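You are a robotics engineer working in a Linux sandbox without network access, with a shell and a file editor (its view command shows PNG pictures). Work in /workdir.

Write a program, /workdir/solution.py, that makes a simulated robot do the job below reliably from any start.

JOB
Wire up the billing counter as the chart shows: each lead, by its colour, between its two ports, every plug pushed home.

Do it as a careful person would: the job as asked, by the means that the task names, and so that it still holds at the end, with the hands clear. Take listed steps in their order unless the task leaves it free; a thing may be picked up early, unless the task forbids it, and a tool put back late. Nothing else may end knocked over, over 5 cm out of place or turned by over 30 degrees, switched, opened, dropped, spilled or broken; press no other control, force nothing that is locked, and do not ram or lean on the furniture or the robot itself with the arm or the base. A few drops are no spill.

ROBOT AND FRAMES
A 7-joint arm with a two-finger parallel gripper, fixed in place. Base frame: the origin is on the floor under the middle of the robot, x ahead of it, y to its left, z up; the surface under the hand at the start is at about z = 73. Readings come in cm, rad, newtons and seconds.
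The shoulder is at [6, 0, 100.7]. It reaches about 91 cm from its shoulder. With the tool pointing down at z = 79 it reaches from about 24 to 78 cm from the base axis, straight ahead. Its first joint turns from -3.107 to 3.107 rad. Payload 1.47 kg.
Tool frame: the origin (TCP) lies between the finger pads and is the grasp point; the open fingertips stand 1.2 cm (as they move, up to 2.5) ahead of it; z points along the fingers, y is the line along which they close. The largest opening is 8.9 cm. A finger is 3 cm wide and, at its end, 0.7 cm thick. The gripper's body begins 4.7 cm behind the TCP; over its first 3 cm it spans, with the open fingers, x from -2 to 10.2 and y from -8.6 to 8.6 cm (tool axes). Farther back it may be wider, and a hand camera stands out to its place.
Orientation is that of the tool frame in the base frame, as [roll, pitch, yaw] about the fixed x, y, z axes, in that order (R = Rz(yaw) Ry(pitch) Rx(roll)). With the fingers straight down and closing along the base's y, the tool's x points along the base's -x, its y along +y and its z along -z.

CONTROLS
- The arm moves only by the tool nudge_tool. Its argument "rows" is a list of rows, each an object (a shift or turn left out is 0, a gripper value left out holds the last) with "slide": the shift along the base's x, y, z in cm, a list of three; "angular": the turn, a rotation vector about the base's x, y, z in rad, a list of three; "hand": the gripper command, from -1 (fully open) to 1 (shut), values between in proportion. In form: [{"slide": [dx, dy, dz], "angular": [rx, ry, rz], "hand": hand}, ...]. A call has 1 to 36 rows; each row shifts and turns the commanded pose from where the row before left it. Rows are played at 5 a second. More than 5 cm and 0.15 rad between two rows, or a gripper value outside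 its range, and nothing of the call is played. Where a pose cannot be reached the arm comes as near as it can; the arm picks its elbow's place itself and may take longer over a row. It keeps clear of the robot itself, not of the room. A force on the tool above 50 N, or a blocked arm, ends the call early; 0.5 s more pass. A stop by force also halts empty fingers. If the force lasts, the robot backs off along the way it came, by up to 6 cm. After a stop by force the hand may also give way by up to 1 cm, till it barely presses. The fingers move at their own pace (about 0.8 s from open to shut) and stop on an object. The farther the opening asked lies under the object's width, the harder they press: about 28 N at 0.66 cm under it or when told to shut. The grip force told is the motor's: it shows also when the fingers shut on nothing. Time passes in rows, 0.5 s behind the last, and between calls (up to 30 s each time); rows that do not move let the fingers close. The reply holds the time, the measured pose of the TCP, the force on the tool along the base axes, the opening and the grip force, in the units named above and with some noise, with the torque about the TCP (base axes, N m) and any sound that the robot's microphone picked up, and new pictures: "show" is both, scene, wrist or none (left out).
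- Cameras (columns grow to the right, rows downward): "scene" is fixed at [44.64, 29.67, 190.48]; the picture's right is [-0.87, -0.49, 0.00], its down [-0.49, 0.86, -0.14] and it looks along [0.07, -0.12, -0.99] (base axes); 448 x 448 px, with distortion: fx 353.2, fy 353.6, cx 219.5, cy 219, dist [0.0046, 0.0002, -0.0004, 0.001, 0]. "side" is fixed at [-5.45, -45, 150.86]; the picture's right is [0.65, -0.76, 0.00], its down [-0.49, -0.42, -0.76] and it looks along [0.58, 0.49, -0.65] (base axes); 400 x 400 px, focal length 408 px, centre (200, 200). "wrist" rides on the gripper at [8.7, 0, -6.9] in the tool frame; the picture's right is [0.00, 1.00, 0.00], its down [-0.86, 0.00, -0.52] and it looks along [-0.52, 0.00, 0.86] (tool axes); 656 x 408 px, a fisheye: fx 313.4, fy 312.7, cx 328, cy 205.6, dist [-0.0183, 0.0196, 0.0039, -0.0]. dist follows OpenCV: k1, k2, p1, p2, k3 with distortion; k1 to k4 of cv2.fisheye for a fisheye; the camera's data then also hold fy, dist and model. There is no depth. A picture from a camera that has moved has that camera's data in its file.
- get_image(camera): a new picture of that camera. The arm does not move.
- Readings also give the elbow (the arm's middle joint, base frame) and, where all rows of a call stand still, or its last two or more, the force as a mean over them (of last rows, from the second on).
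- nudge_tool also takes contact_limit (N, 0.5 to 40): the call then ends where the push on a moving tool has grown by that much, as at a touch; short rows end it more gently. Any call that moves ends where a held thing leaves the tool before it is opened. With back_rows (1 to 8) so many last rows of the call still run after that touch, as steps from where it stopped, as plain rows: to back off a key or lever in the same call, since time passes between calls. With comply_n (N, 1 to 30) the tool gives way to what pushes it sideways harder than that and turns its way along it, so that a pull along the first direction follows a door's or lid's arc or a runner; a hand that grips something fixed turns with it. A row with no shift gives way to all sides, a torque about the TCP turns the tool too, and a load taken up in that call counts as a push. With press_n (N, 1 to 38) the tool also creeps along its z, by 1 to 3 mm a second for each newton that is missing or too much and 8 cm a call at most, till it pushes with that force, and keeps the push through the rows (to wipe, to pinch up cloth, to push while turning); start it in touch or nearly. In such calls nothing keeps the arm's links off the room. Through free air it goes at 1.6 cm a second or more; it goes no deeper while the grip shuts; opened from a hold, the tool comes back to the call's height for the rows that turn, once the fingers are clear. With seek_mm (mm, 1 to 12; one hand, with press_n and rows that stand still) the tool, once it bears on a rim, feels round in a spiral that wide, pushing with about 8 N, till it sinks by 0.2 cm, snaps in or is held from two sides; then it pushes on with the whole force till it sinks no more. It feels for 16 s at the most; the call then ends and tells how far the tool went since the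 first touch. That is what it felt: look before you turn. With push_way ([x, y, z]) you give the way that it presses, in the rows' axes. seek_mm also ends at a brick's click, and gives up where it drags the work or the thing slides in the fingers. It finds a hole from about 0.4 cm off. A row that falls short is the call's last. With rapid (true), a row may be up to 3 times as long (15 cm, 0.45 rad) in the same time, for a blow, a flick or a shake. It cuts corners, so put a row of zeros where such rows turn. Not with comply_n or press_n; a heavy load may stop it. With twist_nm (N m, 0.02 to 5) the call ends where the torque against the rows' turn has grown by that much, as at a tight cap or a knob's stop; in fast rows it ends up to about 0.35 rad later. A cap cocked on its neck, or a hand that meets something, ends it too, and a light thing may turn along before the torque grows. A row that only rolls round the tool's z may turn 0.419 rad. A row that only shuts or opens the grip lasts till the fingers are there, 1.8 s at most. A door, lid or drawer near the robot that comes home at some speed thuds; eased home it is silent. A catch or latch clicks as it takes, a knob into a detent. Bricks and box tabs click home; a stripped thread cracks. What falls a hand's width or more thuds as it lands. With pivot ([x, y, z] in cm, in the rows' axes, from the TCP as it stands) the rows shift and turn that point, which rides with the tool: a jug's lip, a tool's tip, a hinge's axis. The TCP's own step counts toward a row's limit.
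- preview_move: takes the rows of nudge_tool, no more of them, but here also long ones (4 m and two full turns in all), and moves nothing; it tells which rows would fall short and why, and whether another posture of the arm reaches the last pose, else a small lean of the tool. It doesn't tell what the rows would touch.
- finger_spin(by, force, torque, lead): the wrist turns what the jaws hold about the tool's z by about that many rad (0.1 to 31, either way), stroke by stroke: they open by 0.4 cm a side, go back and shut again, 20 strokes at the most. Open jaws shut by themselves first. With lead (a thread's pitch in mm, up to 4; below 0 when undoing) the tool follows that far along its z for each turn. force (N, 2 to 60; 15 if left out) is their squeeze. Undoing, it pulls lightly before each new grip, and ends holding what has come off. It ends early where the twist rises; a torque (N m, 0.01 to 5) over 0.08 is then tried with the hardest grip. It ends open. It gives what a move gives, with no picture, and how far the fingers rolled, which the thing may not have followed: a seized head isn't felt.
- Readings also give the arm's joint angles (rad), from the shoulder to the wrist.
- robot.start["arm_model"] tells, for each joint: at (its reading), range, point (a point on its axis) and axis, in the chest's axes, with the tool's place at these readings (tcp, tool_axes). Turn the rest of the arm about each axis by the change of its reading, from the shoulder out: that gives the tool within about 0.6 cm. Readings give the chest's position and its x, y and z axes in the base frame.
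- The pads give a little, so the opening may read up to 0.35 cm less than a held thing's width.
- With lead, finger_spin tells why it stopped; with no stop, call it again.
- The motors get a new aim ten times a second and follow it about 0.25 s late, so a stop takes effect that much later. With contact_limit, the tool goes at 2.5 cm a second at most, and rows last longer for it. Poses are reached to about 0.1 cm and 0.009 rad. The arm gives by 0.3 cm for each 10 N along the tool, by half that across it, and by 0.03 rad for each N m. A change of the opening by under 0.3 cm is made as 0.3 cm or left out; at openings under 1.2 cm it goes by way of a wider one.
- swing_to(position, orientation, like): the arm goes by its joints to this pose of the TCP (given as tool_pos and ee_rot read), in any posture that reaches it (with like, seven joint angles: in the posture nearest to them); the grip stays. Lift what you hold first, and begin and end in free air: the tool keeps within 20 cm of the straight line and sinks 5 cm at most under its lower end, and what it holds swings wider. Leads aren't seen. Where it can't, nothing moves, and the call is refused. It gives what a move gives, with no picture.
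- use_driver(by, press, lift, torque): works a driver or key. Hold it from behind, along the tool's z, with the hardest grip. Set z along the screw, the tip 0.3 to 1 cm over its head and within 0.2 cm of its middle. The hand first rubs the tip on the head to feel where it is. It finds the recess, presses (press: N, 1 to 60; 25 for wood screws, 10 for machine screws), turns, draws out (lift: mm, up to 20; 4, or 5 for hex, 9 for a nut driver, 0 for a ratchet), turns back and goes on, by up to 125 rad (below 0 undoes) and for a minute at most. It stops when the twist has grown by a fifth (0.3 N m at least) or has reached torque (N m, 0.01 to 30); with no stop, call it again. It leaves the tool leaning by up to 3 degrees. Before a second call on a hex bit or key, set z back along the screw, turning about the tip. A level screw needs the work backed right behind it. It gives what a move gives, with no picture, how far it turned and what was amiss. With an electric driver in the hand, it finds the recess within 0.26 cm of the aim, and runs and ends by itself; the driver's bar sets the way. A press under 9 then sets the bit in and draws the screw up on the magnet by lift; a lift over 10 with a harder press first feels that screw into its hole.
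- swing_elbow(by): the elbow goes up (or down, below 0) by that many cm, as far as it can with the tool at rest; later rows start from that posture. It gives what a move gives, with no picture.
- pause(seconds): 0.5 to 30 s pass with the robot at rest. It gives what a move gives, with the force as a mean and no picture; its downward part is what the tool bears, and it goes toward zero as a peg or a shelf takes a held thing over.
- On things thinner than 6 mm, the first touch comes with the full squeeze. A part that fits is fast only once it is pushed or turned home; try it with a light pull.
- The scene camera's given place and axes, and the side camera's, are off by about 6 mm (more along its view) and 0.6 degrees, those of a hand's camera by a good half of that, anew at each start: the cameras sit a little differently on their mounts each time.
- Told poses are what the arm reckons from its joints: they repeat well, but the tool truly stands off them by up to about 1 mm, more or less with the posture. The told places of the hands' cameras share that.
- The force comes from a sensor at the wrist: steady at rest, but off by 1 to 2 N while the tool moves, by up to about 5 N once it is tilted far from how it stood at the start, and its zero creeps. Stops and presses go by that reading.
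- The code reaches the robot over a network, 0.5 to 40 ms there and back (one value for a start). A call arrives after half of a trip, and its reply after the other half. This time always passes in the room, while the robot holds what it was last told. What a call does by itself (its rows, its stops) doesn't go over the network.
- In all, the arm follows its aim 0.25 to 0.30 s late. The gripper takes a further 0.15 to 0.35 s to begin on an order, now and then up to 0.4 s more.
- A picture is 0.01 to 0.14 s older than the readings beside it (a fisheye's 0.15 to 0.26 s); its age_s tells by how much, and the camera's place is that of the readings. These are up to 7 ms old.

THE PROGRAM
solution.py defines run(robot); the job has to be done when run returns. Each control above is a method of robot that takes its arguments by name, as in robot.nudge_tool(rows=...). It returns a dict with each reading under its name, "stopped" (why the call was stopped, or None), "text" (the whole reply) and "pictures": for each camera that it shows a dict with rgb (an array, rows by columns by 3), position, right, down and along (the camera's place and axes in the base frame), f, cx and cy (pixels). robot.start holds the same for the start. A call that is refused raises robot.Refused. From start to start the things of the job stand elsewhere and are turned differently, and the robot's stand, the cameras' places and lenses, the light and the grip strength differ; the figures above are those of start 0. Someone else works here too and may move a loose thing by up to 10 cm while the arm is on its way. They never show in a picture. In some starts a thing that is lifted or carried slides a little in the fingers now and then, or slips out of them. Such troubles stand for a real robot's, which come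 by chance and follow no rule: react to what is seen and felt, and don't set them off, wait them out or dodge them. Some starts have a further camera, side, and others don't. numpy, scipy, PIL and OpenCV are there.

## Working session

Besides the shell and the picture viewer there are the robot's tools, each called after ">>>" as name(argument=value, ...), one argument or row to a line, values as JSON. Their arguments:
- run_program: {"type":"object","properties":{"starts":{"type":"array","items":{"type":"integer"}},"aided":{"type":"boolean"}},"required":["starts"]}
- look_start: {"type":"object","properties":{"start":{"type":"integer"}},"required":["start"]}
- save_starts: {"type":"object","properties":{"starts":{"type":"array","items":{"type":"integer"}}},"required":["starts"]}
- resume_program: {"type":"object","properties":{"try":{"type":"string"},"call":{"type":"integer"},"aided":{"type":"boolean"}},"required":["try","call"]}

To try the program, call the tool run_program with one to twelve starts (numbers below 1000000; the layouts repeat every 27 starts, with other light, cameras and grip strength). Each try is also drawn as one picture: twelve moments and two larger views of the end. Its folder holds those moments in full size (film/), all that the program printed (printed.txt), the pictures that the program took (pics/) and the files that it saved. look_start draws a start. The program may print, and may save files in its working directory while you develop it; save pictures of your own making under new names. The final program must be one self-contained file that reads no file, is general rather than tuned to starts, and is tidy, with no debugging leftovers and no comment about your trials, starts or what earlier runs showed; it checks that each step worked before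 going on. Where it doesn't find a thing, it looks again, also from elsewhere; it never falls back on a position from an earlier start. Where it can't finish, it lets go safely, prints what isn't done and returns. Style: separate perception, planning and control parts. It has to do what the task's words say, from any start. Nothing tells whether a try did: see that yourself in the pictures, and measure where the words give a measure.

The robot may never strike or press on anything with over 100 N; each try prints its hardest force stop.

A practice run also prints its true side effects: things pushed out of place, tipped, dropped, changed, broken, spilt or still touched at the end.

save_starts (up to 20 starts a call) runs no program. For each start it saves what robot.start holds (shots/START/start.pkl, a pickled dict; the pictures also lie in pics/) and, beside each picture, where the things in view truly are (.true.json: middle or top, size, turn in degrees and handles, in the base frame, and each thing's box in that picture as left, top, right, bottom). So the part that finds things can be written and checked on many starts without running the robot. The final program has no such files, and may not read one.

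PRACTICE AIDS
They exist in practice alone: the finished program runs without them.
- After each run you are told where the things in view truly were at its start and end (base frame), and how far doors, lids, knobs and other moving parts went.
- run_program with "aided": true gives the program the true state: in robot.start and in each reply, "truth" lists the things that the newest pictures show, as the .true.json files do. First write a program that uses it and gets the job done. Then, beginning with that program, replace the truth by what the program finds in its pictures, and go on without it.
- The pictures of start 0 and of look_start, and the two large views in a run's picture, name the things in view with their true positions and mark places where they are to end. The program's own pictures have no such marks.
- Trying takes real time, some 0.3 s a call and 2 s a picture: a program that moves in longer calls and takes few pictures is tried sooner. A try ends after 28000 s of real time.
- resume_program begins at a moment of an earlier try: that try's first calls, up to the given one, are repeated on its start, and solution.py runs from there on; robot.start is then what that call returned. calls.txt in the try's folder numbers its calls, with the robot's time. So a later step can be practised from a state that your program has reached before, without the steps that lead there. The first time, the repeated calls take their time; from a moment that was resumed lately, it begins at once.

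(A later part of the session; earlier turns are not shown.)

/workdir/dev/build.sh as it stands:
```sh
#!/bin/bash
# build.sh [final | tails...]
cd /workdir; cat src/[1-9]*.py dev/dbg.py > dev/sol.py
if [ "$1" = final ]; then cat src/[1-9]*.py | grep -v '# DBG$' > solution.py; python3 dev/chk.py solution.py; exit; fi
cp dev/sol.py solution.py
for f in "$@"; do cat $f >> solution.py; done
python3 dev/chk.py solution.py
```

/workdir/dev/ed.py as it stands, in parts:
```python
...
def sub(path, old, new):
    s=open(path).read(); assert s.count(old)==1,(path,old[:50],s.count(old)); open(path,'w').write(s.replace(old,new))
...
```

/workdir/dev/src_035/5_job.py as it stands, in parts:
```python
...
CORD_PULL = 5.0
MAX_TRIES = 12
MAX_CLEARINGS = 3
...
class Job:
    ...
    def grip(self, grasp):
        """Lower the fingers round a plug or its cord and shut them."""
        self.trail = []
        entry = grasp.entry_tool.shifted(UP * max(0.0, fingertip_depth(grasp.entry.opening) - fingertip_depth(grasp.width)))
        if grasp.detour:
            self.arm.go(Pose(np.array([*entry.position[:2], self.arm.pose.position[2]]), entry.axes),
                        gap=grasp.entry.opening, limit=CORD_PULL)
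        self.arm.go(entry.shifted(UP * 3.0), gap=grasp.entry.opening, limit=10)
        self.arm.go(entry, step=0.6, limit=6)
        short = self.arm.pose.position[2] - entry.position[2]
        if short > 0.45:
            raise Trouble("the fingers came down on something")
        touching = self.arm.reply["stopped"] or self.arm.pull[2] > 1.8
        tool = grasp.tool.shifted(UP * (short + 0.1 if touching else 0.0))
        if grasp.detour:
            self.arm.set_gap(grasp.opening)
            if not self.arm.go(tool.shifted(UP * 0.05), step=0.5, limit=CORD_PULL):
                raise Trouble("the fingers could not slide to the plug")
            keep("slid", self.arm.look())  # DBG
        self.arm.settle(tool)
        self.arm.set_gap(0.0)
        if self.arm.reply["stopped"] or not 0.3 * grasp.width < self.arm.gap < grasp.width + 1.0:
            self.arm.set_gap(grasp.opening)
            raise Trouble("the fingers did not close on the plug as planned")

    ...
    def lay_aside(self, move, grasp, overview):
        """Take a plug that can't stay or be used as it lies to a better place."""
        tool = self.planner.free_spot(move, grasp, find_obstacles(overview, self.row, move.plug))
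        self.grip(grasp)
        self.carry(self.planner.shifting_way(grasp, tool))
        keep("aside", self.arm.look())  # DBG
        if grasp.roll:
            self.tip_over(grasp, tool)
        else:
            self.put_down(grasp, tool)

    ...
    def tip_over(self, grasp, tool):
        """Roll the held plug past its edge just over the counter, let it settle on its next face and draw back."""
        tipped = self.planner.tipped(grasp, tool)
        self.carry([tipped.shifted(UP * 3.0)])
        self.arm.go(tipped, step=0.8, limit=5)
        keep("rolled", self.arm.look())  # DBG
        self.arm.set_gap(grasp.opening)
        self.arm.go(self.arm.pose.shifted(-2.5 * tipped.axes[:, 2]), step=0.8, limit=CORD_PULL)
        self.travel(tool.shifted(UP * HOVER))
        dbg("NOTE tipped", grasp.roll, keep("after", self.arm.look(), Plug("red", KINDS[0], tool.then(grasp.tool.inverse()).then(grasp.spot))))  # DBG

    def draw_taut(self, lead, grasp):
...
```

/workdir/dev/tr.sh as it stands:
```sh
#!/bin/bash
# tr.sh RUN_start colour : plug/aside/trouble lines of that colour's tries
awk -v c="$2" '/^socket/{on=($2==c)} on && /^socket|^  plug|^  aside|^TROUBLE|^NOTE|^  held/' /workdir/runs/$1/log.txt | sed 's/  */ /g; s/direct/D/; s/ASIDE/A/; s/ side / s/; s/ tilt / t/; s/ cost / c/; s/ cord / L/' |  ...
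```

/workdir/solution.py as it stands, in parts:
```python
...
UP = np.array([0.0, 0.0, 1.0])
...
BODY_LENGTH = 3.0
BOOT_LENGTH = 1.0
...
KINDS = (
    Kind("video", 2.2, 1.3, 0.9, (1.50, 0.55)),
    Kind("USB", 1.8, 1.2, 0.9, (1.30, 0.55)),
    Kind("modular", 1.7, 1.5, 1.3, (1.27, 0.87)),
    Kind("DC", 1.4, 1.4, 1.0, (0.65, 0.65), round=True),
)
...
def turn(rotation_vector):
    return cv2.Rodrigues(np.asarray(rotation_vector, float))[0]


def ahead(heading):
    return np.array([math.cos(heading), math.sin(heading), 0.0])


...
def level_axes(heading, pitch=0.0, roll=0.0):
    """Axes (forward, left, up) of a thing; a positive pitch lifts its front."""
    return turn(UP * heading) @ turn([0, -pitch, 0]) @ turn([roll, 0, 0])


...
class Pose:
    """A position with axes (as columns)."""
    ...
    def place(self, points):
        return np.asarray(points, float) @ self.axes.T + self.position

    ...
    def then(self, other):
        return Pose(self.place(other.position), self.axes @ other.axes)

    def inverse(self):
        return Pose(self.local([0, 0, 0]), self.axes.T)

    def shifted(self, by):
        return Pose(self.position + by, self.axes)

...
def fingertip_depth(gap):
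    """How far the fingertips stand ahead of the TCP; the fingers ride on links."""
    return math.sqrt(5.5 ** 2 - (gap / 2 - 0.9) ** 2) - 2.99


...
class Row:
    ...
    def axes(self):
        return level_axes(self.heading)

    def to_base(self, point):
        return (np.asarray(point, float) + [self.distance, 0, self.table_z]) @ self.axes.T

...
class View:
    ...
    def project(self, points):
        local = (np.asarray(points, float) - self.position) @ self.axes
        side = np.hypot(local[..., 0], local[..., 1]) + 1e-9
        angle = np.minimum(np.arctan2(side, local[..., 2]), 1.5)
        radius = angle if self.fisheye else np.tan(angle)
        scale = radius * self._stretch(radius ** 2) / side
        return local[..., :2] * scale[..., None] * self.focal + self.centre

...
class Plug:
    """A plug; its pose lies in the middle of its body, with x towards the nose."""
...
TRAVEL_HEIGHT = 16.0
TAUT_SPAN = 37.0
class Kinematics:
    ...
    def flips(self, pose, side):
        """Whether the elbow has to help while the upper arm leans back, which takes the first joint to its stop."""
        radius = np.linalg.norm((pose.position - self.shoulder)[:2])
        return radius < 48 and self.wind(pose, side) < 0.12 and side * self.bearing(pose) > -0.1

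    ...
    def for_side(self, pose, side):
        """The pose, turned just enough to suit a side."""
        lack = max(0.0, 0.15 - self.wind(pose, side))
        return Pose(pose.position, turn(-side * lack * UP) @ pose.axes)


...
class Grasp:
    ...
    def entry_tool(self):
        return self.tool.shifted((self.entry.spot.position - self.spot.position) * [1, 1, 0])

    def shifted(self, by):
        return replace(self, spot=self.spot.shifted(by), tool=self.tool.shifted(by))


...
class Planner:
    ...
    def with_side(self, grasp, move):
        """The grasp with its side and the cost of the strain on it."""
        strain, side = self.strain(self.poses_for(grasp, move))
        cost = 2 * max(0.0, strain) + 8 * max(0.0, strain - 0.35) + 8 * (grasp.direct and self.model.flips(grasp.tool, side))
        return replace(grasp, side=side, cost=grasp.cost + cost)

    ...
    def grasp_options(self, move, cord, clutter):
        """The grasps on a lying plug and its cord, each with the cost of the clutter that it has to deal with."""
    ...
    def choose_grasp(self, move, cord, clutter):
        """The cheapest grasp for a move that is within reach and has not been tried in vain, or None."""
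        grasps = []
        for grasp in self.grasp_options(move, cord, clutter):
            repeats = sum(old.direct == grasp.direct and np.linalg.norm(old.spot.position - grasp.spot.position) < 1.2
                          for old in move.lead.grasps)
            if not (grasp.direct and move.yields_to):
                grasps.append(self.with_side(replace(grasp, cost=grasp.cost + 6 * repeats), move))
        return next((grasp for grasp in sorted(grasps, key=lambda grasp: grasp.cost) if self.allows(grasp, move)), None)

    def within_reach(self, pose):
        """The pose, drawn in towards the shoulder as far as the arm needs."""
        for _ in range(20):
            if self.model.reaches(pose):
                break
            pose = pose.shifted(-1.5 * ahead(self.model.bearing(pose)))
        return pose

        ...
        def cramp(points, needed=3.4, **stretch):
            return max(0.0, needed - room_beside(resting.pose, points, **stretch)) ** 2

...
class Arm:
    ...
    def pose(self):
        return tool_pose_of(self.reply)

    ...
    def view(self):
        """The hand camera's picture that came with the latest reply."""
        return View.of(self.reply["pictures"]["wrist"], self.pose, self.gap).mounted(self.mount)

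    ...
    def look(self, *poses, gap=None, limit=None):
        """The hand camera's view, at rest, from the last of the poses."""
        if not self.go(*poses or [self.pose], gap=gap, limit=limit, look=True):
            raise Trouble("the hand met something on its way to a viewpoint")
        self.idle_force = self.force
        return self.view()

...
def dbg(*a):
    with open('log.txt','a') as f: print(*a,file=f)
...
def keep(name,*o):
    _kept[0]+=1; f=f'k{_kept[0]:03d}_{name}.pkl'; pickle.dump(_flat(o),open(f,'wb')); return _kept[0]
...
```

```bash
cd /workdir; sed -n 1,330p src/2_perception.py
```

```text
# =============================================================================
# Perception: colours, the row of devices, its ports, the chart and the plugs
# =============================================================================

HUES = {"red": 359, "orange": 25, "yellow": 48, "green": 143, "blue": 222, "purple": 263}


def grey(view):
    return view.rgb.astype(np.float32).mean(2)


def blur(image, sigma):
    return cv2.GaussianBlur(image, (0, 0), sigma)


def open_pixels(view, margin=4):
    """1 where the picture shows the room, 0 on the fingers and outside the lens."""
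    height, width = view.rgb.shape[:2]
    mask = np.zeros((height, width), np.uint8)
    mask[1:-1, 1:-1] = 1
    if view.fisheye:
        columns, rows = np.meshgrid(np.arange(width), np.arange(height))
        mask[np.hypot(columns - view.centre[0], rows - view.centre[1]) > 1.04 * view.focal[0]] = 0
    if view.tool:
        for low, high in finger_boxes(view.gap):
            pixels = view.project(view.tool.place(box_points(low, high, 1.0)))
            cv2.fillConvexPoly(mask, cv2.convexHull(np.round(pixels).astype(np.int32)), 0)
    return cv2.erode(mask, np.ones((2 * margin + 1,) * 2, np.uint8)).astype(np.float32)


def balanced(view):
    """The picture divided by its white, which is taken from its grey parts."""
    image = view.rgb.astype(np.float32)
    pixels = blur(image, 1.5)[::4, ::4].reshape(-1, 3)
    top = pixels.max(1)
    plain = pixels[(top - pixels.min(1) < 0.25 * top) & (top > 30) & (top < 245)]
    bright = plain[plain.sum(1) >= np.median(plain.sum(1))]
    return image / np.median(bright, axis=0)


class Colours:
    """Which lead colour each pixel of a view shows, and how strongly."""

    def __init__(self, view):
        self.view = view
        self.image = balanced(view)
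        hue, saturation, value = cv2.split(cv2.cvtColor(blur(self.image, 1.0), cv2.COLOR_RGB2HSV))
        apart = np.abs((hue[..., None] - np.float32(list(HUES.values())) + 180) % 360 - 180)
        vivid = (saturation > 0.28) & (saturation * value > 0.08) & (apart.min(2) < 24)
        self.index = np.where(vivid, apart.argmin(2), -1)
        self.chroma = np.ptp(blur(self.image, 0.6), axis=2)
        self.open = open_pixels(view)

    def mask(self, colour):
        return np.float32(self.index == list(HUES).index(colour))

    def others(self, colour):
        return np.float32(self.index >= 0) - self.mask(colour)

    def cover(self, colour):
        """How much of each pixel the colour covers, from 0 to 1."""
        chroma = self.chroma * cv2.dilate(self.mask(colour), np.ones((3, 3))) * (1 - self.others(colour))
        full = np.maximum(blur(cv2.dilate(blur(chroma, 0.7), np.ones((5, 5))), 0.7), 0.1)
        return np.clip(2 * chroma / full - 0.5, 0, 1)


# --- the row of devices ------------------------------------------------------

def find_row(views, shoulder):
    """The line where the light counter meets the dark devices, and the middle of it."""
    step, reach = 0.5, 100.0
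    corner = np.array([shoulder[0] - reach, shoulder[1] - reach, NOMINAL_TABLE_Z])
    grid = plane_grid(corner, ahead(0), leftward(0), (2 * reach, 2 * reach), step)
    edges = []
    for view in views:
        light = view.sample(blur(balanced(view).max(2), 0.7), grid)
        known = cv2.erode(view.sample(open_pixels(view), grid), np.ones((5, 5))) > 0.99
        level = blur(np.log(light + 0.05), 1.0)
        down, right = np.gradient(level)
        rows, columns = np.nonzero(known & (np.hypot(down, right) > 0.06))
        fall = -np.column_stack([right[rows, columns], down[rows, columns]])
        fall /= np.linalg.norm(fall, axis=1, keepdims=True)

        def beside(distance):
            where = [rows + fall[:, 1] * distance / step, columns + fall[:, 0] * distance / step]
            return ndimage.map_coordinates(light, where, order=1)

        counter = np.min([beside(-d) for d in (1.5, 3.0)], axis=0)
        device = np.max([beside(d) for d in (1.5, 2.5, 3.5)], axis=0)
        keep = (counter > 0.55) & (device < 0.62 * counter)
        edges.append(np.column_stack([grid[rows, columns, :2], fall])[keep])
    edges = np.vstack(edges)
    best = None
    for heading in np.radians(np.arange(-120, 120, 1.0)):
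        forward = ahead(heading)[:2]
        points = edges[edges[:, 2:] @ forward > 0.95, :2]
        depth = (points - shoulder[:2]) @ forward
        votes = np.convolve(np.histogram(depth, np.arange(38, 78, 0.5))[0], np.ones(4), "same")
        if best is None or votes.max() > best[0]:
            best = votes.max(), heading, points[np.abs(depth - 38 - 0.5 * votes.argmax()) < 1.5]
    votes, heading, points = best
    if votes < 100:
        return None
    middle = np.median(points @ leftward(heading)[:2])
    return Row(heading, float(np.median(points @ ahead(heading)[:2]))), float(middle)


# --- labels and ports ----------------------------------------------------------

FACE_STEP = 0.04
LABEL_RISE = 2.1
PATCH_HALF = (2.0, 2.0)


@dataclass(frozen=True, eq=False)
class Port:
    """A port's centre, the look of it and its label, and how well each kind's outline fits it."""
    centre: np.ndarray
    patch: np.ndarray
    outlines: np.ndarray

    @property
    def anchor(self):
        return self.centre + UP * LABEL_RISE / 2


def face_grid(row, middle, half):
    """Points of an upright window on the devices' fronts, as seen from before them."""
    left = leftward(row.heading)
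    return plane_grid(middle + half[0] * left + half[1] * UP, -left, -UP, 2 * np.array(half), FACE_STEP)


def face_detail(view, grid, margin=3):
    """The fine detail that a view shows in a window, and where the window is visible."""
    image, seen = view.sample(grey(view), grid), view.sample(open_pixels(view, margin), grid) > 0.99
    weight = seen.astype(np.float32)
    fine, coarse = (blur(image * weight, sigma) / (blur(weight, sigma) + 1e-6) for sigma in (1.2, 7.0))
    return (fine - coarse) / (coarse + 10) * weight, weight


def face_window(width, height):
    return round(width / FACE_STEP), round(height / FACE_STEP)


def find_labels(view, row):
    """Places near the camera where a word stands over a port: (clearness, point midway between them)."""
    grid = face_grid(row, row.to_base([0, row.to_row(view.position)[1], 9.5]), (18.0, 6.5))
    detail, seen = face_detail(view, grid)
    down, right = np.gradient(cv2.blur(detail, face_window(0.04, 0.28)))
    strokes = np.minimum(*(cv2.blur(np.maximum(sign * right, 0), face_window(0.84, 0.76)) for sign in (1, -1)))
    word = cv2.blur(cv2.erode(strokes, np.ones(face_window(0.76, 0.04)[::-1])), face_window(1.48, 0.2))
    busy = cv2.blur(np.abs(right) + np.abs(down), face_window(2.2, 0.28))
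    clearness = word / (np.roll(busy, -round(1.15 / FACE_STEP), 0) + 0.002)
    peaks = word >= cv2.dilate(word, np.ones(face_window(4.5, 5.0)[::-1]))
    whole = cv2.erode(seen, np.ones(face_window(2.0, 2.2)[::-1]), borderValue=0) > 0
    found = peaks & whole & (clearness > 0.55)
    return [(float(clear), anchor) for clear, anchor in zip(clearness[found], grid[found] - UP * LABEL_RISE / 2)
            if find_opening(face_detail(view, face_grid(row, anchor, PATCH_HALF))[0])[1].max() > 0.016]


def locate_patch(view, row, anchor, patch, reach):
    """Where on the face a view shows a patch that is expected at anchor, and how well it fits."""
    detail, seen = face_detail(view, face_grid(row, anchor, np.add(PATCH_HALF, reach)))

    def sums(image, template):
        return cv2.matchTemplate(image, template, cv2.TM_CCORR)

    energy = sums(seen, patch ** 2)
    match = sums(detail, patch) / np.sqrt(np.maximum(energy * sums(detail ** 2, np.ones_like(patch)), 1e-6))
    match[energy < 0.25 * np.sum(patch ** 2)] = 0
    down, right = np.unravel_index(match.argmax(), match.shape)
    if not (0 < down < match.shape[0] - 1 and 0 < right < match.shape[1] - 1):
        return anchor, 0.0
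    shift = (peak_at(match[down], right), peak_at(match[:, right], down))
    right_by, down_by = np.array(shift) * FACE_STEP - reach
    return anchor - right_by * leftward(row.heading) - down_by * UP, float(match.max())


def peak_at(values, index):
    """The place of a maximum between its neighbours."""
    before, top, after = values[index - 1:index + 2]
    return index + 0.5 * (before - after) / min(before - 2 * top + after, -1e-9)


def frontal(view, row, point):
    """How finely a view resolves the face at a point."""
    sight = point - view.position
    return max(sight @ ahead(row.heading), 0) ** 2 / (sight @ sight) ** 2


def fuse_patch(views, row, anchor):
    grid = face_grid(row, anchor, PATCH_HALF)
    weights = np.array([frontal(view, row, anchor) for view in views]) ** 2
    total = count = 1e-9
    for view, weight in zip(views, weights / weights.max()):
        if weight > 0.05:
            detail, seen = face_detail(view, grid)
            total, count = total + weight * detail, count + weight * seen
    return np.float32(total / count)


def track(views, row, source, anchor, reach):
    """The pixels at which the views see the patch that one of them shows at anchor."""
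    patch = face_detail(views[source], face_grid(row, anchor, PATCH_HALF))[0]
    pixels = {source: views[source].project(anchor)}
    for index, view in enumerate(views):
        if index != source and frontal(view, row, anchor) > 0.2 * frontal(views[source], row, anchor):
            point, fit = locate_patch(view, row, anchor, patch, reach)
            if fit > 0.72:
                pixels[index] = view.project(point)
    return pixels


def adjust(views, tracks, points, mount):
    """The points and the camera's mounting error that best explain the tracks."""
    seen = [[index for index, pixels in enumerate(tracks) if number in pixels] for number in range(len(views))]

    def misfit(values):
        places = values[6:].reshape(-1, 3)
        errors = [(view.mounted(values[:6]).project(places[some]) - [tracks[index][number] for index in some]).ravel()
                  for number, (view, some) in enumerate(zip(views, seen)) if some]
        return np.concatenate(errors + [values[:3] / 0.4, values[3:6] / 0.01, 0.01 * (places - points).ravel()])

    values = least_squares(misfit, np.concatenate([mount, np.ravel(points)]), loss="soft_l1", f_scale=0.7,
                           x_scale="jac", max_nfev=30).x
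    return values[6:].reshape(-1, 3), values[:6]


def fit_front(points, row):
    """The upright plane that holds most of the points, and which points those are."""
    best = np.zeros(len(points), bool)
    for first, second in itertools.combinations(points, 2):
        normal = leftward(heading_of(second - first))
        if abs(normal @ ahead(row.heading)) > 0.99:
            best = max(best, np.abs((points - first) @ normal) < 0.35, key=np.sum)
    if best.sum() < 4:
        raise Trouble("the fronts of the devices were not found")
    local = row.to_row(points[best])
    heading = row.heading - math.atan(np.polyfit(local[:, 1], local[:, 0], 1)[0])
    return replace(row, heading=heading, distance=float(np.mean(points[best] @ ahead(heading)))), best


def outline_sides(kind):
    """Filters for the four sides of a port's outline, each with the axis across it."""
    half = np.array(kind.opening) / 2 / FACE_STEP
    x, y = np.meshgrid(np.arange(-26, 27), np.arange(-26, 27))
    for axis, across, lengthwise in ((0, x, y), (1, y, x)):
        for sign in (1, -1):
            if kind.round:
                side = np.exp(-(np.hypot(x, y) - half[0]) ** 2 / 8) * (sign * across > np.abs(lengthwise))
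            else:
                side = np.exp(-(sign * across - half[axis]) ** 2 / 8) * (np.abs(lengthwise) < half[1 - axis])
            yield axis, np.float32(side / side.sum())


def find_opening(patch):
    """The middle of the port in a patch, as (right, down), and how clearly each kind's outline shows."""
    slopes = [np.abs(slope) for slope in np.gradient(patch)[::-1]]
    scores = np.array([np.prod([cv2.filter2D(slopes[axis], -1, side).clip(0) for axis, side in outline_sides(kind)], 0)
                       for kind in KINDS]) ** 0.25
    right, down = np.round((np.array(PATCH_HALF) + [0, LABEL_RISE / 2]) / FACE_STEP).astype(int)
    window = scores[:, down - 12:down + 13, right - 22:right + 23]
    best, y, x = np.add(np.unravel_index(window.argmax(), window.shape), [0, down - 12, right - 22])
    middle = np.array([peak_at(scores[best, y], x), peak_at(scores[best, :, x], y)]) * FACE_STEP - PATCH_HALF
    return middle, scores[:, y, x]


def survey_ports(raw_views, row):
    """From views along the row: its plane, its ports, and the mounting error of the hand's camera."""
    mount = np.zeros(6)
    seeds = [(clearness * frontal(view, row, anchor), index, anchor) for index, view in enumerate(raw_views)
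             for clearness, anchor in find_labels(view, row)]
    chosen = []
    for _, source, anchor in sorted(seeds, key=lambda seed: -seed[0]):
        if all(np.linalg.norm(anchor - other) > 2.8 for _, other in chosen):
            chosen.append((source, anchor))
    sources, points = np.array([source for source, _ in chosen]), np.array([anchor for _, anchor in chosen])
    for reach in (1.6, 0.6):
        views = [view.mounted(mount) for view in raw_views]
        tracks = [track(views, row, source, anchor, reach) for source, anchor in zip(sources, points)]
        kept = [index for index, pixels in enumerate(tracks) if len(pixels) >= 2]
        if len(kept) < 4:
            raise Trouble("too few port labels were seen")
        points, mount = adjust(raw_views, [tracks[index] for index in kept], points[kept], mount)
        row, on_front = fit_front(points, row)
        sources, points = sources[kept][on_front], points[on_front]
    views, ports = [view.mounted(mount) for view in raw_views], []
    for anchor in row.to_base(row.to_row(points) * [0, 1, 1]):
        offset, outlines = find_opening(fuse_patch(views, row, anchor))
        centre = anchor - offset[0] * leftward(row.heading) - offset[1] * UP
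        if outlines.max() > 0.02 and all(np.linalg.norm(centre - port.centre) > 3.3 for port in ports):
            ports.append(Port(centre, fuse_patch(views, row, centre + UP * LABEL_RISE / 2), outlines))
    return row, ports, mount


# --- the chart -------------------------------------------------------------------

CHART_STEP = 0.1


def read_chart(view, row):
    """The colours of the chart's sockets, as (upper tier, lower tier) from left to right, or None."""
    corner = row.to_base([20.0, row.to_row(view.position)[1] + 36.0, 50.0])
    grid = plane_grid(corner, -leftward(row.heading), -UP, (72.0, 30.0), CHART_STEP)
    colours = Colours(view)
    paper = cv2.blur(view.sample(np.float32(colours.image.min(2) > 0.45), grid), (41, 41)) > 0.3
    sockets = []
    for colour in HUES:
        strength = colours.chroma * colours.mask(colour) * colours.open
        bulk = cv2.blur(view.sample(strength, grid), (17, 11)) * paper
        least, ends = max(0.05, 0.6 * bulk.max()), []
        while len(ends) < 2 and bulk.max() > least:
            down, right = np.unravel_index(bulk.argmax(), bulk.shape)
            ends.append((right, down, colour))
            cv2.circle(bulk, (int(right), int(down)), 25, 0, -1)
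        if len(ends) == 1:
            return None
        sockets += ends
    if not sockets:
        return None
    heights = np.array([down for _, down, _ in sockets]) * CHART_STEP
    upper, lower = heights < heights.min() + 1.2, heights > heights.max() - 1.2
    if np.any(upper == lower):
        return None
    return tuple([colour for _, _, colour in sorted(itertools.compress(sockets, tier))] for tier in (upper, lower))


# --- plugs -------------------------------------------------------------------------
```

```bash
cd /workdir; sed -n 331,570p src/2_perception.py
```

```text
EDGE_RADIUS = 0.16
CLUTTER_STEP = 0.22


@dataclass(frozen=True, eq=False)
class Plug:
    """A plug; its pose lies in the middle of its body, with x towards the nose."""
    colour: str
    kind: Kind
    pose: Pose
    fit: float = 1.0

    @property
    def heading(self):
        return heading_of(self.pose.axes[:, 0])

    @property
    def flat(self):
        """The plug as it would lie on its broad face, if it lies on its side."""
        sink = abs(self.pose.axes[2, 1]) * (self.kind.width - self.kind.height) / 2
        return replace(self, pose=Pose(self.pose.position - UP * sink, level_axes(self.heading)))

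    def corners(self, margin=0.0):
        half = np.array([BODY_LENGTH, self.kind.width, self.kind.height]) / 2 + margin
        return self.pose.place(half * np.array(list(itertools.product((-1, 1), repeat=3))))


def segment_distance(points, start, end):
    """How far 2-D points are from a segment, and how far along it they lie (0 to 1)."""
    run, offset = end - start, points - start
    part = np.clip(offset @ run / (run @ run + 1e-12), 0, 1)
    return np.hypot(offset[:, 0] - part * run[0], offset[:, 1] - part * run[1]), part


class Window:
    """The part of a view around a plug, flattened, to compare the plug's colour with its model."""

    def __init__(self, colours, plug, gripped=False):
        view, sight = colours.view, plug.pose.position - colours.view.position
        distance = np.linalg.norm(sight)
        side = np.cross(sight, view.axes[:, 1])
        axes = np.column_stack([side, np.cross(sight, side), sight])
        self.camera = Pose(view.position, axes / np.linalg.norm(axes, axis=0))
        self.step = max(1 / view.focal[0], 0.06 / distance)
        offsets = np.arange(-3.6 / distance, 3.6 / distance, self.step)
        flat = np.stack(np.meshgrid(offsets, offsets), -1)
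        rays = self.camera.place(np.dstack([flat, np.ones(flat.shape[:2])]))
        usable = 1 - cv2.dilate(colours.others(plug.colour), np.ones((3, 3)))
        keep = view.sample(usable if gripped else usable * colours.open, rays) > 0.9
        keep &= np.linalg.norm(flat, axis=2) < 3.6 / distance
        self.points = flat[keep].astype(np.float32)
        self.cover = view.sample(colours.cover(plug.colour), rays)[keep]
        self.body_pixels = 4.0 / (distance * self.step) ** 2

    def distance_to(self, plug):
        """How many pixels each point lies outside the outline of the plug's body, boot and first bit of cord."""
        tail = plug.pose.place([[-BODY_LENGTH / 2 - back, 0, 0] for back in (0.0, BOOT_LENGTH - 0.2, BOOT_LENGTH + 0.8)])
        local = self.camera.local(np.vstack([plug.corners(-EDGE_RADIUS), tail]))
        flat, depth = np.float32(local[:, :2] / local[:, 2:]), local[:, 2]
        hull = cv2.convexHull(flat[:8])[:, 0]
        edges = list(zip(hull, np.roll(hull, -1, 0)))
        inside = np.all([(self.points - a) @ np.float32([a[1] - b[1], b[0] - a[0]]) > 0 for a, b in edges], 0)
        body = np.min([segment_distance(self.points, a, b)[0] for a, b in edges], 0) * ~inside
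        boot, part = segment_distance(self.points, flat[8], flat[9])
        cord = segment_distance(self.points, flat[9], flat[10])[0]
        return np.minimum.reduce([body - EDGE_RADIUS / depth[:8].mean(), boot - (0.42 - 0.12 * part) / depth[8],
                                  cord - CORD_RADIUS / depth[9]]) / self.step

    def misfit(self, plug):
        return np.clip(0.5 - self.distance_to(plug) / 2, 0, 1) - self.cover

    def cost(self, plug):
        return float(np.sum(self.misfit(plug) ** 2)) / self.body_pixels

    def shown(self, plug):
        """How much of the colour shows within the plug's outline; a small plug in full view gives about 1."""
        return float(self.cover[self.distance_to(plug) < 0].sum()) / self.body_pixels

    def agreement(self, plug):
        """1 if the colour fills the plug's outline and nothing around it."""
        distance = self.distance_to(plug)
        near = distance < 0.25 * math.sqrt(self.body_pixels)
        model = np.clip(0.5 - distance / 2, 0, 1)
        return float(1 - np.abs(model - self.cover)[near].sum() / max(model.sum(), self.body_pixels))


def fit_plug(windows, plug, freedom):
    """The pose near a plug's that best matches the windows.

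    freedom tells how far the plug may be expected to be shifted along, and turned about, its own axes.
    """
    freedom = np.array(freedom, float)
    free = freedom > 0

    def moved(values):
        change = np.zeros(6)
        change[free] = values * freedom[free]
        return replace(plug, pose=plug.pose.then(Pose(change[:3], turn(change[3:]))))

    def misfit(values):
        return np.concatenate([window.misfit(moved(values - 1)) for window in windows] + [0.7 * (values - 1)])

    best = moved(least_squares(misfit, np.ones(free.sum()), diff_step=0.01, loss="soft_l1", f_scale=0.4,
                               max_nfev=15, ftol=1e-4, xtol=1e-3).x - 1)
    return replace(best, fit=float(np.mean([window.agreement(best) for window in windows])))


def lying(colour, kind, point, heading, table_z, on_side=False):
    height = table_z + (kind.width if on_side else kind.height) / 2
    return Plug(colour, kind, Pose(np.array([point[0], point[1], height]), level_axes(heading, 0, on_side * math.pi / 2)))


def outline_pixels(view, plug, margin):
    mask = np.zeros(view.rgb.shape[:2], np.float32)
    return cv2.fillConvexPoly(mask, cv2.convexHull(np.round(view.project(plug.corners(margin))).astype(np.int32)), 1)


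def trace_cord(colours, plug, table_z, length=18.0, covered=0.45):
    """Level poses along the cord that leaves a lying plug, with x towards the plug.

    covered is how much another colour counts, as the cord may run beneath it.
    """
    cover, step = colours.cover(plug.colour) + covered * colours.others(plug.colour), 0.5
    point, heading = plug.pose.place([-BODY_LENGTH / 2 - BOOT_LENGTH, 0, 0]), plug.heading
    poses = []
    while len(poses) * step < length:
        point[2] = max(point[2] - 0.04, table_z + CORD_RADIUS)
        headings = heading + np.linspace(-0.4, 0.4, 17)
        rays = point - np.array([ahead(each) for each in headings])[:, None] * np.linspace(0.3, 1.8, 9)[:, None]
        support = blur(colours.view.sample(cover, rays).mean(1), 1.5).ravel()
        if support.max() < 0.35:
            break
        heading = headings[support.argmax()]
        point = point - step * ahead(heading)
        poses.append(Pose(point.copy(), level_axes(heading)))
    return poses


def cord_offset(colours, colour, spot):
    """The shift across a spot to where a view shows a cord of a colour, or None if there is none."""
    across = np.linspace(-1.0, 1.0, 21)
    strip = plane_grid(spot.place([-0.8, across[0], 0]), spot.axes[:, 0], spot.axes[:, 1], (1.6, 2.0), 0.1)
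    support = blur(colours.view.sample(colours.cover(colour) * colours.open, strip).mean(1), 1.5).ravel()
    best = np.argmax(support - 0.15 * np.abs(across))
    return across[best] * spot.axes[:, 1] if support[best] > 0.35 else None


def fit_lying(colours, guess, table_z, trust=0.0):
    """The plug that lies near a guess, flat or on its side; trust is how sure it is to point the way of the guess."""
    window = Window(colours, guess)

    def fitted(heading, on_side=False):
        start = lying(guess.colour, guess.kind, guess.pose.position, heading, table_z, on_side)
        return fit_plug([window], start, (1, 1, 0, 0, 0, 0.5))

    def cost(plug):
        return window.cost(plug) - 0.05 * len(trace_cord(colours, plug, table_z, 3.0, covered=0.2))

    plug, flipped = fitted(guess.heading), fitted(guess.heading + math.pi)
    if cost(flipped) + trust < cost(plug):
        plug = flipped
    if plug.fit < 0.82 and plug.kind.width - plug.kind.height > 0.4:
        standing = fitted(plug.heading, on_side=True)
        if standing.fit > plug.fit + 0.1:
            return standing
    return plug


def find_plugs(colours, row, colour, kind, seated):
    """The loose plugs of one colour that a view shows on the counter, best first."""
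    view, step = colours.view, 0.1
    corner = row.to_base([0.5, row.to_row(view.position)[1] + 45.0, 0.8])
    grid = plane_grid(corner, -leftward(row.heading), -ahead(row.heading), (90.0, 45.0), step)
    cover = colours.cover(colour) * colours.open
    uncovered = 1 - 0.7 * blur(view.sample(colours.others(colour), grid), 0.55 / step)
    for plug in seated:
        cover *= 1 - outline_pixels(view, plug, 0.3)
    plugs = []
    for _ in range(4):
        bulk = blur(view.sample(cover, grid), 0.55 / step) / uncovered
        if bulk.max() < 0.55:
            break
        point = grid[np.unravel_index(bulk.argmax(), bulk.shape)]
        guesses = [lying(colour, kind, point, heading, row.table_z) for heading in np.arange(16) * math.pi / 8]
        guess = min(guesses, key=Window(colours, guesses[0]).cost)
        plug = fit_lying(colours, guess, row.table_z)
        cover *= (1 - outline_pixels(view, plug, 0.3)) * (1 - outline_pixels(view, guess, -0.2))
        if (plug.fit > 0.6 and Window(colours, plug).shown(plug) > 0.3
                and all(np.linalg.norm(plug.pose.position - other.pose.position) > 1.3 for other in plugs)):
            plugs.append(plug)
    return sorted(plugs, key=lambda plug: -plug.fit)


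def own_pixels(colours, plug, cord):
    """1 where a view shows a plug and the traced part of its cord."""
    view = colours.view
    mask = outline_pixels(view, plug, 0.25)
    for spot in [plug.pose.shifted(-2.0 * plug.pose.axes[:, 0])] + cord:
        radius = 0.55 * view.focal[0] / np.linalg.norm(spot.position - view.position)
        cv2.circle(mask, np.round(view.project(spot.position)).astype(int).tolist(), round(radius), 1, -1)
    return mask * colours.mask(plug.colour)


def find_clutter(views, plug, cord, table_z):
    """Points over the counter near a plug that other plugs and cords take up.

    A point is taken if all the views that see it show the same colour there.  Where only one view
    sees it, its height can't be told, and what shows is taken to lie on the counter.
    """
    points = box_points([-18, -10, 0.2], [6, 10, 8.0], CLUTTER_STEP)
    points = Pose(np.array([*plug.pose.position[:2], table_z]), level_axes(plug.heading)).place(points)
    bits, witnesses = np.full(len(points), 255, np.uint8), np.zeros(len(points), int)
    for colours in views:
        image = np.uint8(2.0 ** colours.index * (1 - own_pixels(colours, plug, cord)))  # one bit for each colour
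        columns, rows = np.clip(np.round(colours.view.project(points)).astype(int), 0, np.array(image.shape[::-1]) - 1).T
        seen = colours.open[rows, columns] > 0
        bits, witnesses = np.where(seen, bits & image[rows, columns], bits), witnesses + seen
        points, bits, witnesses = points[bits > 0], bits[bits > 0], witnesses[bits > 0]
    return points[(witnesses > 1) | ((witnesses == 1) & (points[:, 2] < table_z + 0.7))]


def find_obstacles(colours, row, plug):
    """Points of the counter round a plug that a view does not show to be bare, but for the plug and its cord."""
    corner = row.to_base([-3.0, row.to_row(plug.pose.position)[1] + 25.0, 0.4])
    grid = plane_grid(corner, -leftward(row.heading), -ahead(row.heading), (50.0, 22.0), 0.2)
    own = own_pixels(colours, plug, trace_cord(colours, plug, row.table_z))
    bare = colours.view.sample(((colours.index < 0) + own) * colours.open, grid)
    return grid[::2, ::2][cv2.erode(bare, np.ones((2, 2)))[::2, ::2] < 0.5]


def fit_held(colours, plug):
    """Where a plug sits between the fingers, in which it may have slid down or pitched."""
    return fit_plug([Window(colours, plug, gripped=True)], plug, (0, 0.1, 0.3, 0, 0.05, 0))


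def fit_seated(colours, plug):
    """How far out of its port a plug seems to stand, and how well the view agrees that it is there."""
    found = fit_plug([Window(colours, plug)], plug, (0.5, 0.1, 0, 0, 0, 0.05))
    return -plug.pose.local(found.pose.position)[0], found.fit
```

```bash
cd /workdir; cat dev/tq.sh; bash dev/tq.sh 035_40 purple | cut -c1-200 | head -70
```

```text
#!/bin/bash
bash /workdir/dev/tr.sh $1 $2 | cut -c1-110 | awk '/^ plug/{l=$0;next}{if(l)print l;l="";print}'awk: fatal: cannot open file `/workdir/runs/035_40/log.txt' for reading: No such file or directory
```

```bash
cd /workdir; cat dev/tr.sh; ls runs | tail -30
```

```text
#!/bin/bash
# tr.sh RUN_start colour : plug/aside/trouble lines of that colour's tries
awk -v c="$2" '/^socket/{on=($2==c)} on && /^socket|^  plug|^  aside|^TROUBLE|^NOTE|^  held/' /workdir/runs/$1/log.txt | sed 's/  */ /g; s/direct/D/; s/ASIDE/A/; s/ side / s/; s/ tilt / t/; s/ cost / c/; s/ cord / L/' | cut -c1-110
028_start26
029_start21
030_start24
031_start21
032_start21
033_start21
034_start27
034_start28
034_start29
034_start30
034_start31
034_start32
034_start33
034_start34
034_start35
034_start36
034_start37
034_start38
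035_start39
035_start40
035_start41
035_start42
035_start43
035_start44
035_start45
035_start46
035_start47
035_start48
035_start49
035_start50
```

```bash
cd /workdir; bash dev/tq.sh 035_start40 purple; echo; bash dev/tq.sh 035_start48 red
```

```text
socket purple 2 try 1 579.2
 plug [-7.89 2.15] 0.44 0.91 L36 -> 1 D c1.6 at -0.6 w1.8 o3.4 s-1 t0.25 k 46
 held [0. 0.] drop 0.05 pitch 0.02 fit 0.78 port [0.01 0.01] 0.83 k 47
socket purple 1 try 1 635.8
 plug [-10.91 8.68] 0.44 0.91 L36 -> 20 A c5.8 at -0.6 w1.8 o3.4 s-1 t0.25 k 50
 aside to [-9. 1.46] -0.09 c3.2 turn -0.44
socket purple 1 try 2 689.1
 plug [-7.24 3.42] 0.33 0.91 L36 -> 20 A c5.8 at -0.6 w1.8 o3.4 s-1 t0.25 k 53
 aside to [-13. -2.54] -0.31 c3.4 turn -0.33
socket purple 1 try 3 751.5
 plug [-11.54 0.68] 0.27 0.91 L36 -> 20 A c5.8 at -0.6 w1.8 o3.4 s-1 t0.25 k 56
 aside to [-13. -2.54] -0.33 c2.2 turn -0.27
socket purple 1 try 4 1156.4
 plug [-11.83 0.08] 0.24 0.9 L36 -> 20 A c6.7 at -1.4 w1.8 o3.4 s-1 t0.25 k 88
 aside to [-9. -0.54] 0.07 c10.5 turn -0.24
socket purple 1 try 5 1202.0
 plug [-7.51 1.95] 0.29 0.91 L36 -> 20 A c5.8 at -0.6 w1.8 o3.4 s-1 t0.25 k 91
 aside to [-11. 3.46] 0.66 c34.8 turn 0.02
socket purple 1 try 6 1258.0
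 plug [-10.36 3.72] 0.31 0.91 L36 -> 20 A c5.8 at -0.6 w1.8 o3.4 s-1 t0.25 k 94
 aside to [-8. 2.46] 0.14 c20.4 turn -0.31
socket purple 1 try 7 1298.8
 plug [-7.3 3.02] 0.36 0.9 L36 -> 20 A c7.2 at 0.9 w1.8 o3.4 s-1 t0.50 k 97
 aside to [-9. 0.46] 0.25 c21.3 turn -0.36
socket purple 1 try 8 1353.3
 plug [-7.37 3.22] 0.58 0.91 L36 -> 20 D c3.7 at -0.5 w1.8 o3.4 s-1 t0.34 k 100
 held [-0.03 0.29] drop 0.18 pitch -0.04 fit 0.78 port [0.01 0.02] 0.91 k 101
 held [0. 0.06] drop 0.10 pitch 0.02 fit 0.74 port [0.02 0.02] 0.91 k 102
 held [ 0.04 -0.64] drop -1.12 pitch -0.20 fit 0.83 port [-0.01 0.03] 0.95 k 103
TROUBLE the plug sits badly between the fingers
socket purple 1 try 9 1480.0
 plug [-7.78 3.32] 0.53 0.9 L36 -> 20 D c4.8 at -1.4 w1.8 o3.4 s-1 t0.25 k 108
 held [-0.04 -0.01] drop -0.02 pitch -0.00 fit 0.76 port [0. 0.03] 0.93 k 109

socket red 2 try 1 542.1
 plug [-17.98 12.14] 0.85 0.9 L25 -> 8 D c1.9 at -0.6 w1.4 o3.0 s-1 t0.25 k 42
 held [-0.06 -0.04] drop 0.11 pitch 0.06 fit 0.79 port [-0.03 -0.05] 0.76 k 43
socket red 1 try 1 606.6
 plug [-10.5 -12.52] -0.55 0.91 L36 -> -25 A c11.5 at 1.8 w1.4 o2.3 s1 t0.25 k 46
 aside to [-14. -12.57] -0.81 c5.2 turn 0.09
socket red 1 try 2 653.4
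 plug [-13.63 -12.39] -0.73 0.9 L36 -> -25 A c5.8 at -0.6 w1.4 o3.0 s1 t0.25 k 49
 aside to [ -9. -16.57] -0.62 c11.6 turn 0.46
socket red 1 try 3 710.3
 plug [ -8.85 -16.6 ] -0.73 0.9 L36 -> -25 A c5.8 at -0.6 w1.4 o3.0 s1 t0.25 k 52
 aside to [ -7. -18.57] -0.71 c11.6 turn 0.38
socket red 1 try 4 1062.4
 plug [ -7. -18.61] -0.75 0.9 L36 -> -25 A c5.8 at -0.6 w1.4 o3.0 s1 t0.25 k 82
 aside to [-12. -14.57] -0.91 c7.8 turn 0.2
socket red 1 try 5 1111.0
 plug [-11.91 -14.61] -0.71 0.9 L36 -> -25 A c5.8 at -0.6 w1.4 o3.0 s1 t0.25 k 85
 aside to [-10. -16.57] -0.7 c16.4 turn 0.36
socket red 1 try 6 1166.0
 plug [ -9.94 -16.59] -0.77 0.9 L36 -> -25 A c6.2 at -1.0 w1.4 o3.0 s1 t0.25 k 88
 aside to [-15. -11.57] -0.99 c14.6 turn 0.13
socket red 1 try 7 1226.1
 plug [-14.78 -11.62] -0.77 0.9 L36 -> -25 D c5.2 at -1.4 w1.4 o3.0 s1 t0.25 k 91
 held [-0.02 0.03] drop 0.04 pitch 0.00 fit 0.75 port [ 0.18 -0.07] 0.94 k 92
```

```bash
cd /workdir; bash dev/build.sh final; awk 'length>120{print FILENAME":"FNR": "length": "$0}' solution.py | cut -c1-170; wc -l solution.py; grep -n -i 'dbg\|keep(\|open(\|pickle' solution.py; python3 -m pyflakes solution.py 2>&1 | head
```

```text
solution.py:622: 121:         tail = plug.pose.place([[-BODY_LENGTH / 2 - back, 0, 0] for back in (0.0, BOOT_LENGTH - 0.2, BOOT_LENGTH + 0.8)])
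solution.py:675: 122:     return Plug(colour, kind, Pose(np.array([point[0], point[1], height]), level_axes(heading, 0, on_side * math.pi / 2)))
solution.py:780: 121:         columns, rows = np.clip(np.round(colours.view.project(points)).astype(int), 0, np.array(image.shape[::-1]) - 1).T
solution.py:891: 123:         """Postures with the upper arm upright, by which an elbow that has swung far round gets back with the hand high."""
solution.py:981: 124:         dragged = far.then(Pose(np.array([into, np.clip(left, -TAUT_SPAN, TAUT_SPAN), 0]), level_axes(1.2 * np.sign(left))))
solution.py:1055: 121:         homes = [Plug(colour, kind, Pose(port.centre - BODY_LENGTH / 2 * ahead(row.heading), row.axes)) for port in ends]
solution.py:1260: 125:         cost = 2 * max(0.0, strain) + 8 * max(0.0, strain - 0.35) + 8 * (grasp.direct and self.model.flips(grasp.tool, side))
solution.py:1279: 123:                 yield from (replace(grasp, detour=entry, cost=grasp.cost + cost + 0.5 * nearby) for entry, cost in ways_in)
solution.py:1308: 126:             ends.append(self.within_reach(Pose(self.row.to_base([into - away, left, max(height, TRAVEL_HEIGHT)]), pose.axes)))
solution.py:1313: 122:             ends[1:1] = [self.within_reach(Pose(place, axes)) for axes in (turn(UP * change / 2) @ start.axes, goal.axes)]
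solution.py:1324: 124:         holds = (held.then(Pose(tip - axes @ tip, axes)) for axes in (level_axes(0.0, -slant) for slant in (0, 0.08, 0.16)))
solution.py:1347: 122:         """Poses of the tool that take a plug, nose up, to above the lead's seated plug, and on until the cord is taut."""
solution.py:1350: 125:         return [grasp.tool.shifted(UP * 10.0)] + [self.within_reach(self.model.for_side(pose, grasp.side)) for pose in poses]
solution.py:1382: 122:             cost += weight * (lead is not move.lead) * cramp(lead.loop) + (lead is move.yields_to) * cramp(lead.loop, 5.0)
solution.py:1802: 124:         entry = grasp.entry_tool.shifted(UP * max(0.0, fingertip_depth(grasp.entry.opening) - fingertip_depth(grasp.width)))
2089 solution.py
python3.13: No module named pyflakes
```

```bash
cd /workdir/dev; python3 - <<'E'
from ed import *
sub(V,"""        tail = plug.pose.place([[-BODY_LENGTH / 2 - back, 0, 0] for back in (0.0, BOOT_LENGTH - 0.2, BOOT_LENGTH + 0.8)])
""","""        backs = (0.0, BOOT_LENGTH - 0.2, BOOT_LENGTH + 0.8)
        tail = plug.pose.place([[-BODY_LENGTH / 2 - back, 0, 0] for back in backs])
""")
sub(V,"""    return Plug(colour, kind, Pose(np.array([point[0], point[1], height]), level_axes(heading, 0, on_side * math.pi / 2)))
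""","""    axes = level_axes(heading, 0, on_side * math.pi / 2)
    return Plug(colour, kind, Pose(np.array([point[0], point[1], height]), axes))
""")
sub(V,"""        columns, rows = np.clip(np.round(colours.view.project(points)).astype(int), 0, np.array(image.shape[::-1]) - 1).T
""","""        pixels = np.round(colours.view.project(points)).astype(int)
        columns, rows = np.clip(pixels, 0, np.array(image.shape[::-1]) - 1).T
""")
sub(P,'''"""Postures with the upper arm upright, by which an elbow that has swung far round gets back with the hand high."""''',
'''"""Postures with the upper arm upright, by which an elbow that has swung far round gets back."""''')
sub(P,"""        dragged = far.then(Pose(np.array([into, np.clip(left, -TAUT_SPAN, TAUT_SPAN), 0]), level_axes(1.2 * np.sign(left))))
""","""        place = np.array([into, np.clip(left, -TAUT_SPAN, TAUT_SPAN), 0])
        dragged = far.then(Pose(place, level_axes(1.2 * np.sign(left))))
""")
sub(P,"""        homes = [Plug(colour, kind, Pose(port.centre - BODY_LENGTH / 2 * ahead(row.heading), row.axes)) for port in ends]
""","""        homes = [Plug(colour, kind, Pose(port.centre - BODY_LENGTH / 2 * row.axes[:, 0], row.axes)) for port in ends]
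""")
sub(P,"""        cost = 2 * max(0.0, strain) + 8 * max(0.0, strain - 0.35) + 8 * (grasp.direct and self.model.flips(grasp.tool, side))
""","""        flips = grasp.direct and self.model.flips(grasp.tool, side)
        cost = 2 * max(0.0, strain) + 8 * max(0.0, strain - 0.35) + 8 * flips
""")
sub(P,"""                yield from (replace(grasp, detour=entry, cost=grasp.cost + cost + 0.5 * nearby) for entry, cost in ways_in)
""","""                for entry, cost in ways_in:
                    yield replace(grasp, detour=entry, cost=grasp.cost + cost + 0.5 * nearby)
""")
sub(P,"""            ends.append(self.within_reach(Pose(self.row.to_base([into - away, left, max(height, TRAVEL_HEIGHT)]), pose.axes)))
""","""            place = self.row.to_base([into - away, left, max(height, TRAVEL_HEIGHT)])
            ends.append(self.within_reach(Pose(place, pose.axes)))
""")
sub(P,"""            ends[1:1] = [self.within_reach(Pose(place, axes)) for axes in (turn(UP * change / 2) @ start.axes, goal.axes)]
""","""            halfway = turn(UP * change / 2) @ start.axes
            ends[1:1] = [self.within_reach(Pose(place, axes)) for axes in (halfway, goal.axes)]
""")
sub(P,"""        holds = (held.then(Pose(tip - axes @ tip, axes)) for axes in (level_axes(0.0, -slant) for slant in (0, 0.08, 0.16)))
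""","""        slanted = (level_axes(0.0, -slant) for slant in (0, 0.08, 0.16))
        holds = (held.then(Pose(tip - axes @ tip, axes)) for axes in slanted)
""")
sub(P,'''"""Poses of the tool that take a plug, nose up, to above the lead's seated plug, and on until the cord is taut."""''',
'''"""Poses of the tool that take a plug, nose up, above the lead's seated plug, until the cord is taut."""''')
sub(P,"""        return [grasp.tool.shifted(UP * 10.0)] + [self.within_reach(self.model.for_side(pose, grasp.side)) for pose in poses]
""","""        above = [self.within_reach(self.model.for_side(pose, grasp.side)) for pose in poses]
        return [grasp.tool.shifted(UP * 10.0), *above]
""")
sub(P,"""            cost += weight * (lead is not move.lead) * cramp(lead.loop) + (lead is move.yields_to) * cramp(lead.loop, 5.0)
""","""            cost += weight * (lead is not move.lead) * cramp(lead.loop)
            cost += (lead is move.yields_to) * cramp(lead.loop, 5.0)
""")
sub(J,"""        entry = grasp.entry_tool.shifted(UP * max(0.0, fingertip_depth(grasp.entry.opening) - fingertip_depth(grasp.width)))
""","""        longer = max(0.0, fingertip_depth(grasp.entry.opening) - fingertip_depth(grasp.width))
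        entry = grasp.entry_tool.shifted(UP * longer)
""")
sub(J,"MAX_TRIES = 12","MAX_TRIES = 18")
sub(P,"""        grasps = []
        for grasp in self.grasp_options(move, cord, clutter):
            repeats = sum(old.direct == grasp.direct and np.linalg.norm(old.spot.position - grasp.spot.position) < 1.2
                          for old in move.lead.grasps)
            if not (grasp.direct and move.yields_to):
                grasps.append(self.with_side(replace(grasp, cost=grasp.cost + 6 * repeats), move))
""","""        grasps = []
        for grasp in self.grasp_options(move, cord, clutter):
            alike = [old for old in move.lead.grasps if old.direct == grasp.direct]
            repeats = sum(np.linalg.norm(old.spot.position - grasp.spot.position) < 1.2 for old in alike)
            if not (grasp.direct and move.yields_to):
                cost = grasp.cost + 6 * repeats + 1.5 * max(0, len(alike) - 1) * (not grasp.direct)
                grasps.append(self.with_side(replace(grasp, cost=cost), move))
""")
# no extra looks in the logging build, so that it moves as the final one does
sub(J,"""            keep("slid", self.arm.look())  # DBG\n""","")
sub(J,"""        keep("aside", self.arm.look())  # DBG\n""","")
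sub(J,"""        keep("rolled", self.arm.look())  # DBG\n""","")
sub(J,"""        dbg("NOTE tipped", grasp.roll, keep("after", self.arm.look(), Plug("red", KINDS[0], tool.then(grasp.tool.inverse()).then(grasp.spot))))  # DBG\n""","""        dbg("NOTE tipped", grasp.roll)  # DBG\n""")
E
cd ..; bash dev/build.sh final; awk 'length>120{print FILENAME":"FNR": "length": "$0}' solution.py | cut -c1-170; python3 -c "import ast;ast.parse(open('solution.py').read())"; grep -n 'look(' src/5_job.py | grep DBG
```

```text
(no output)
```

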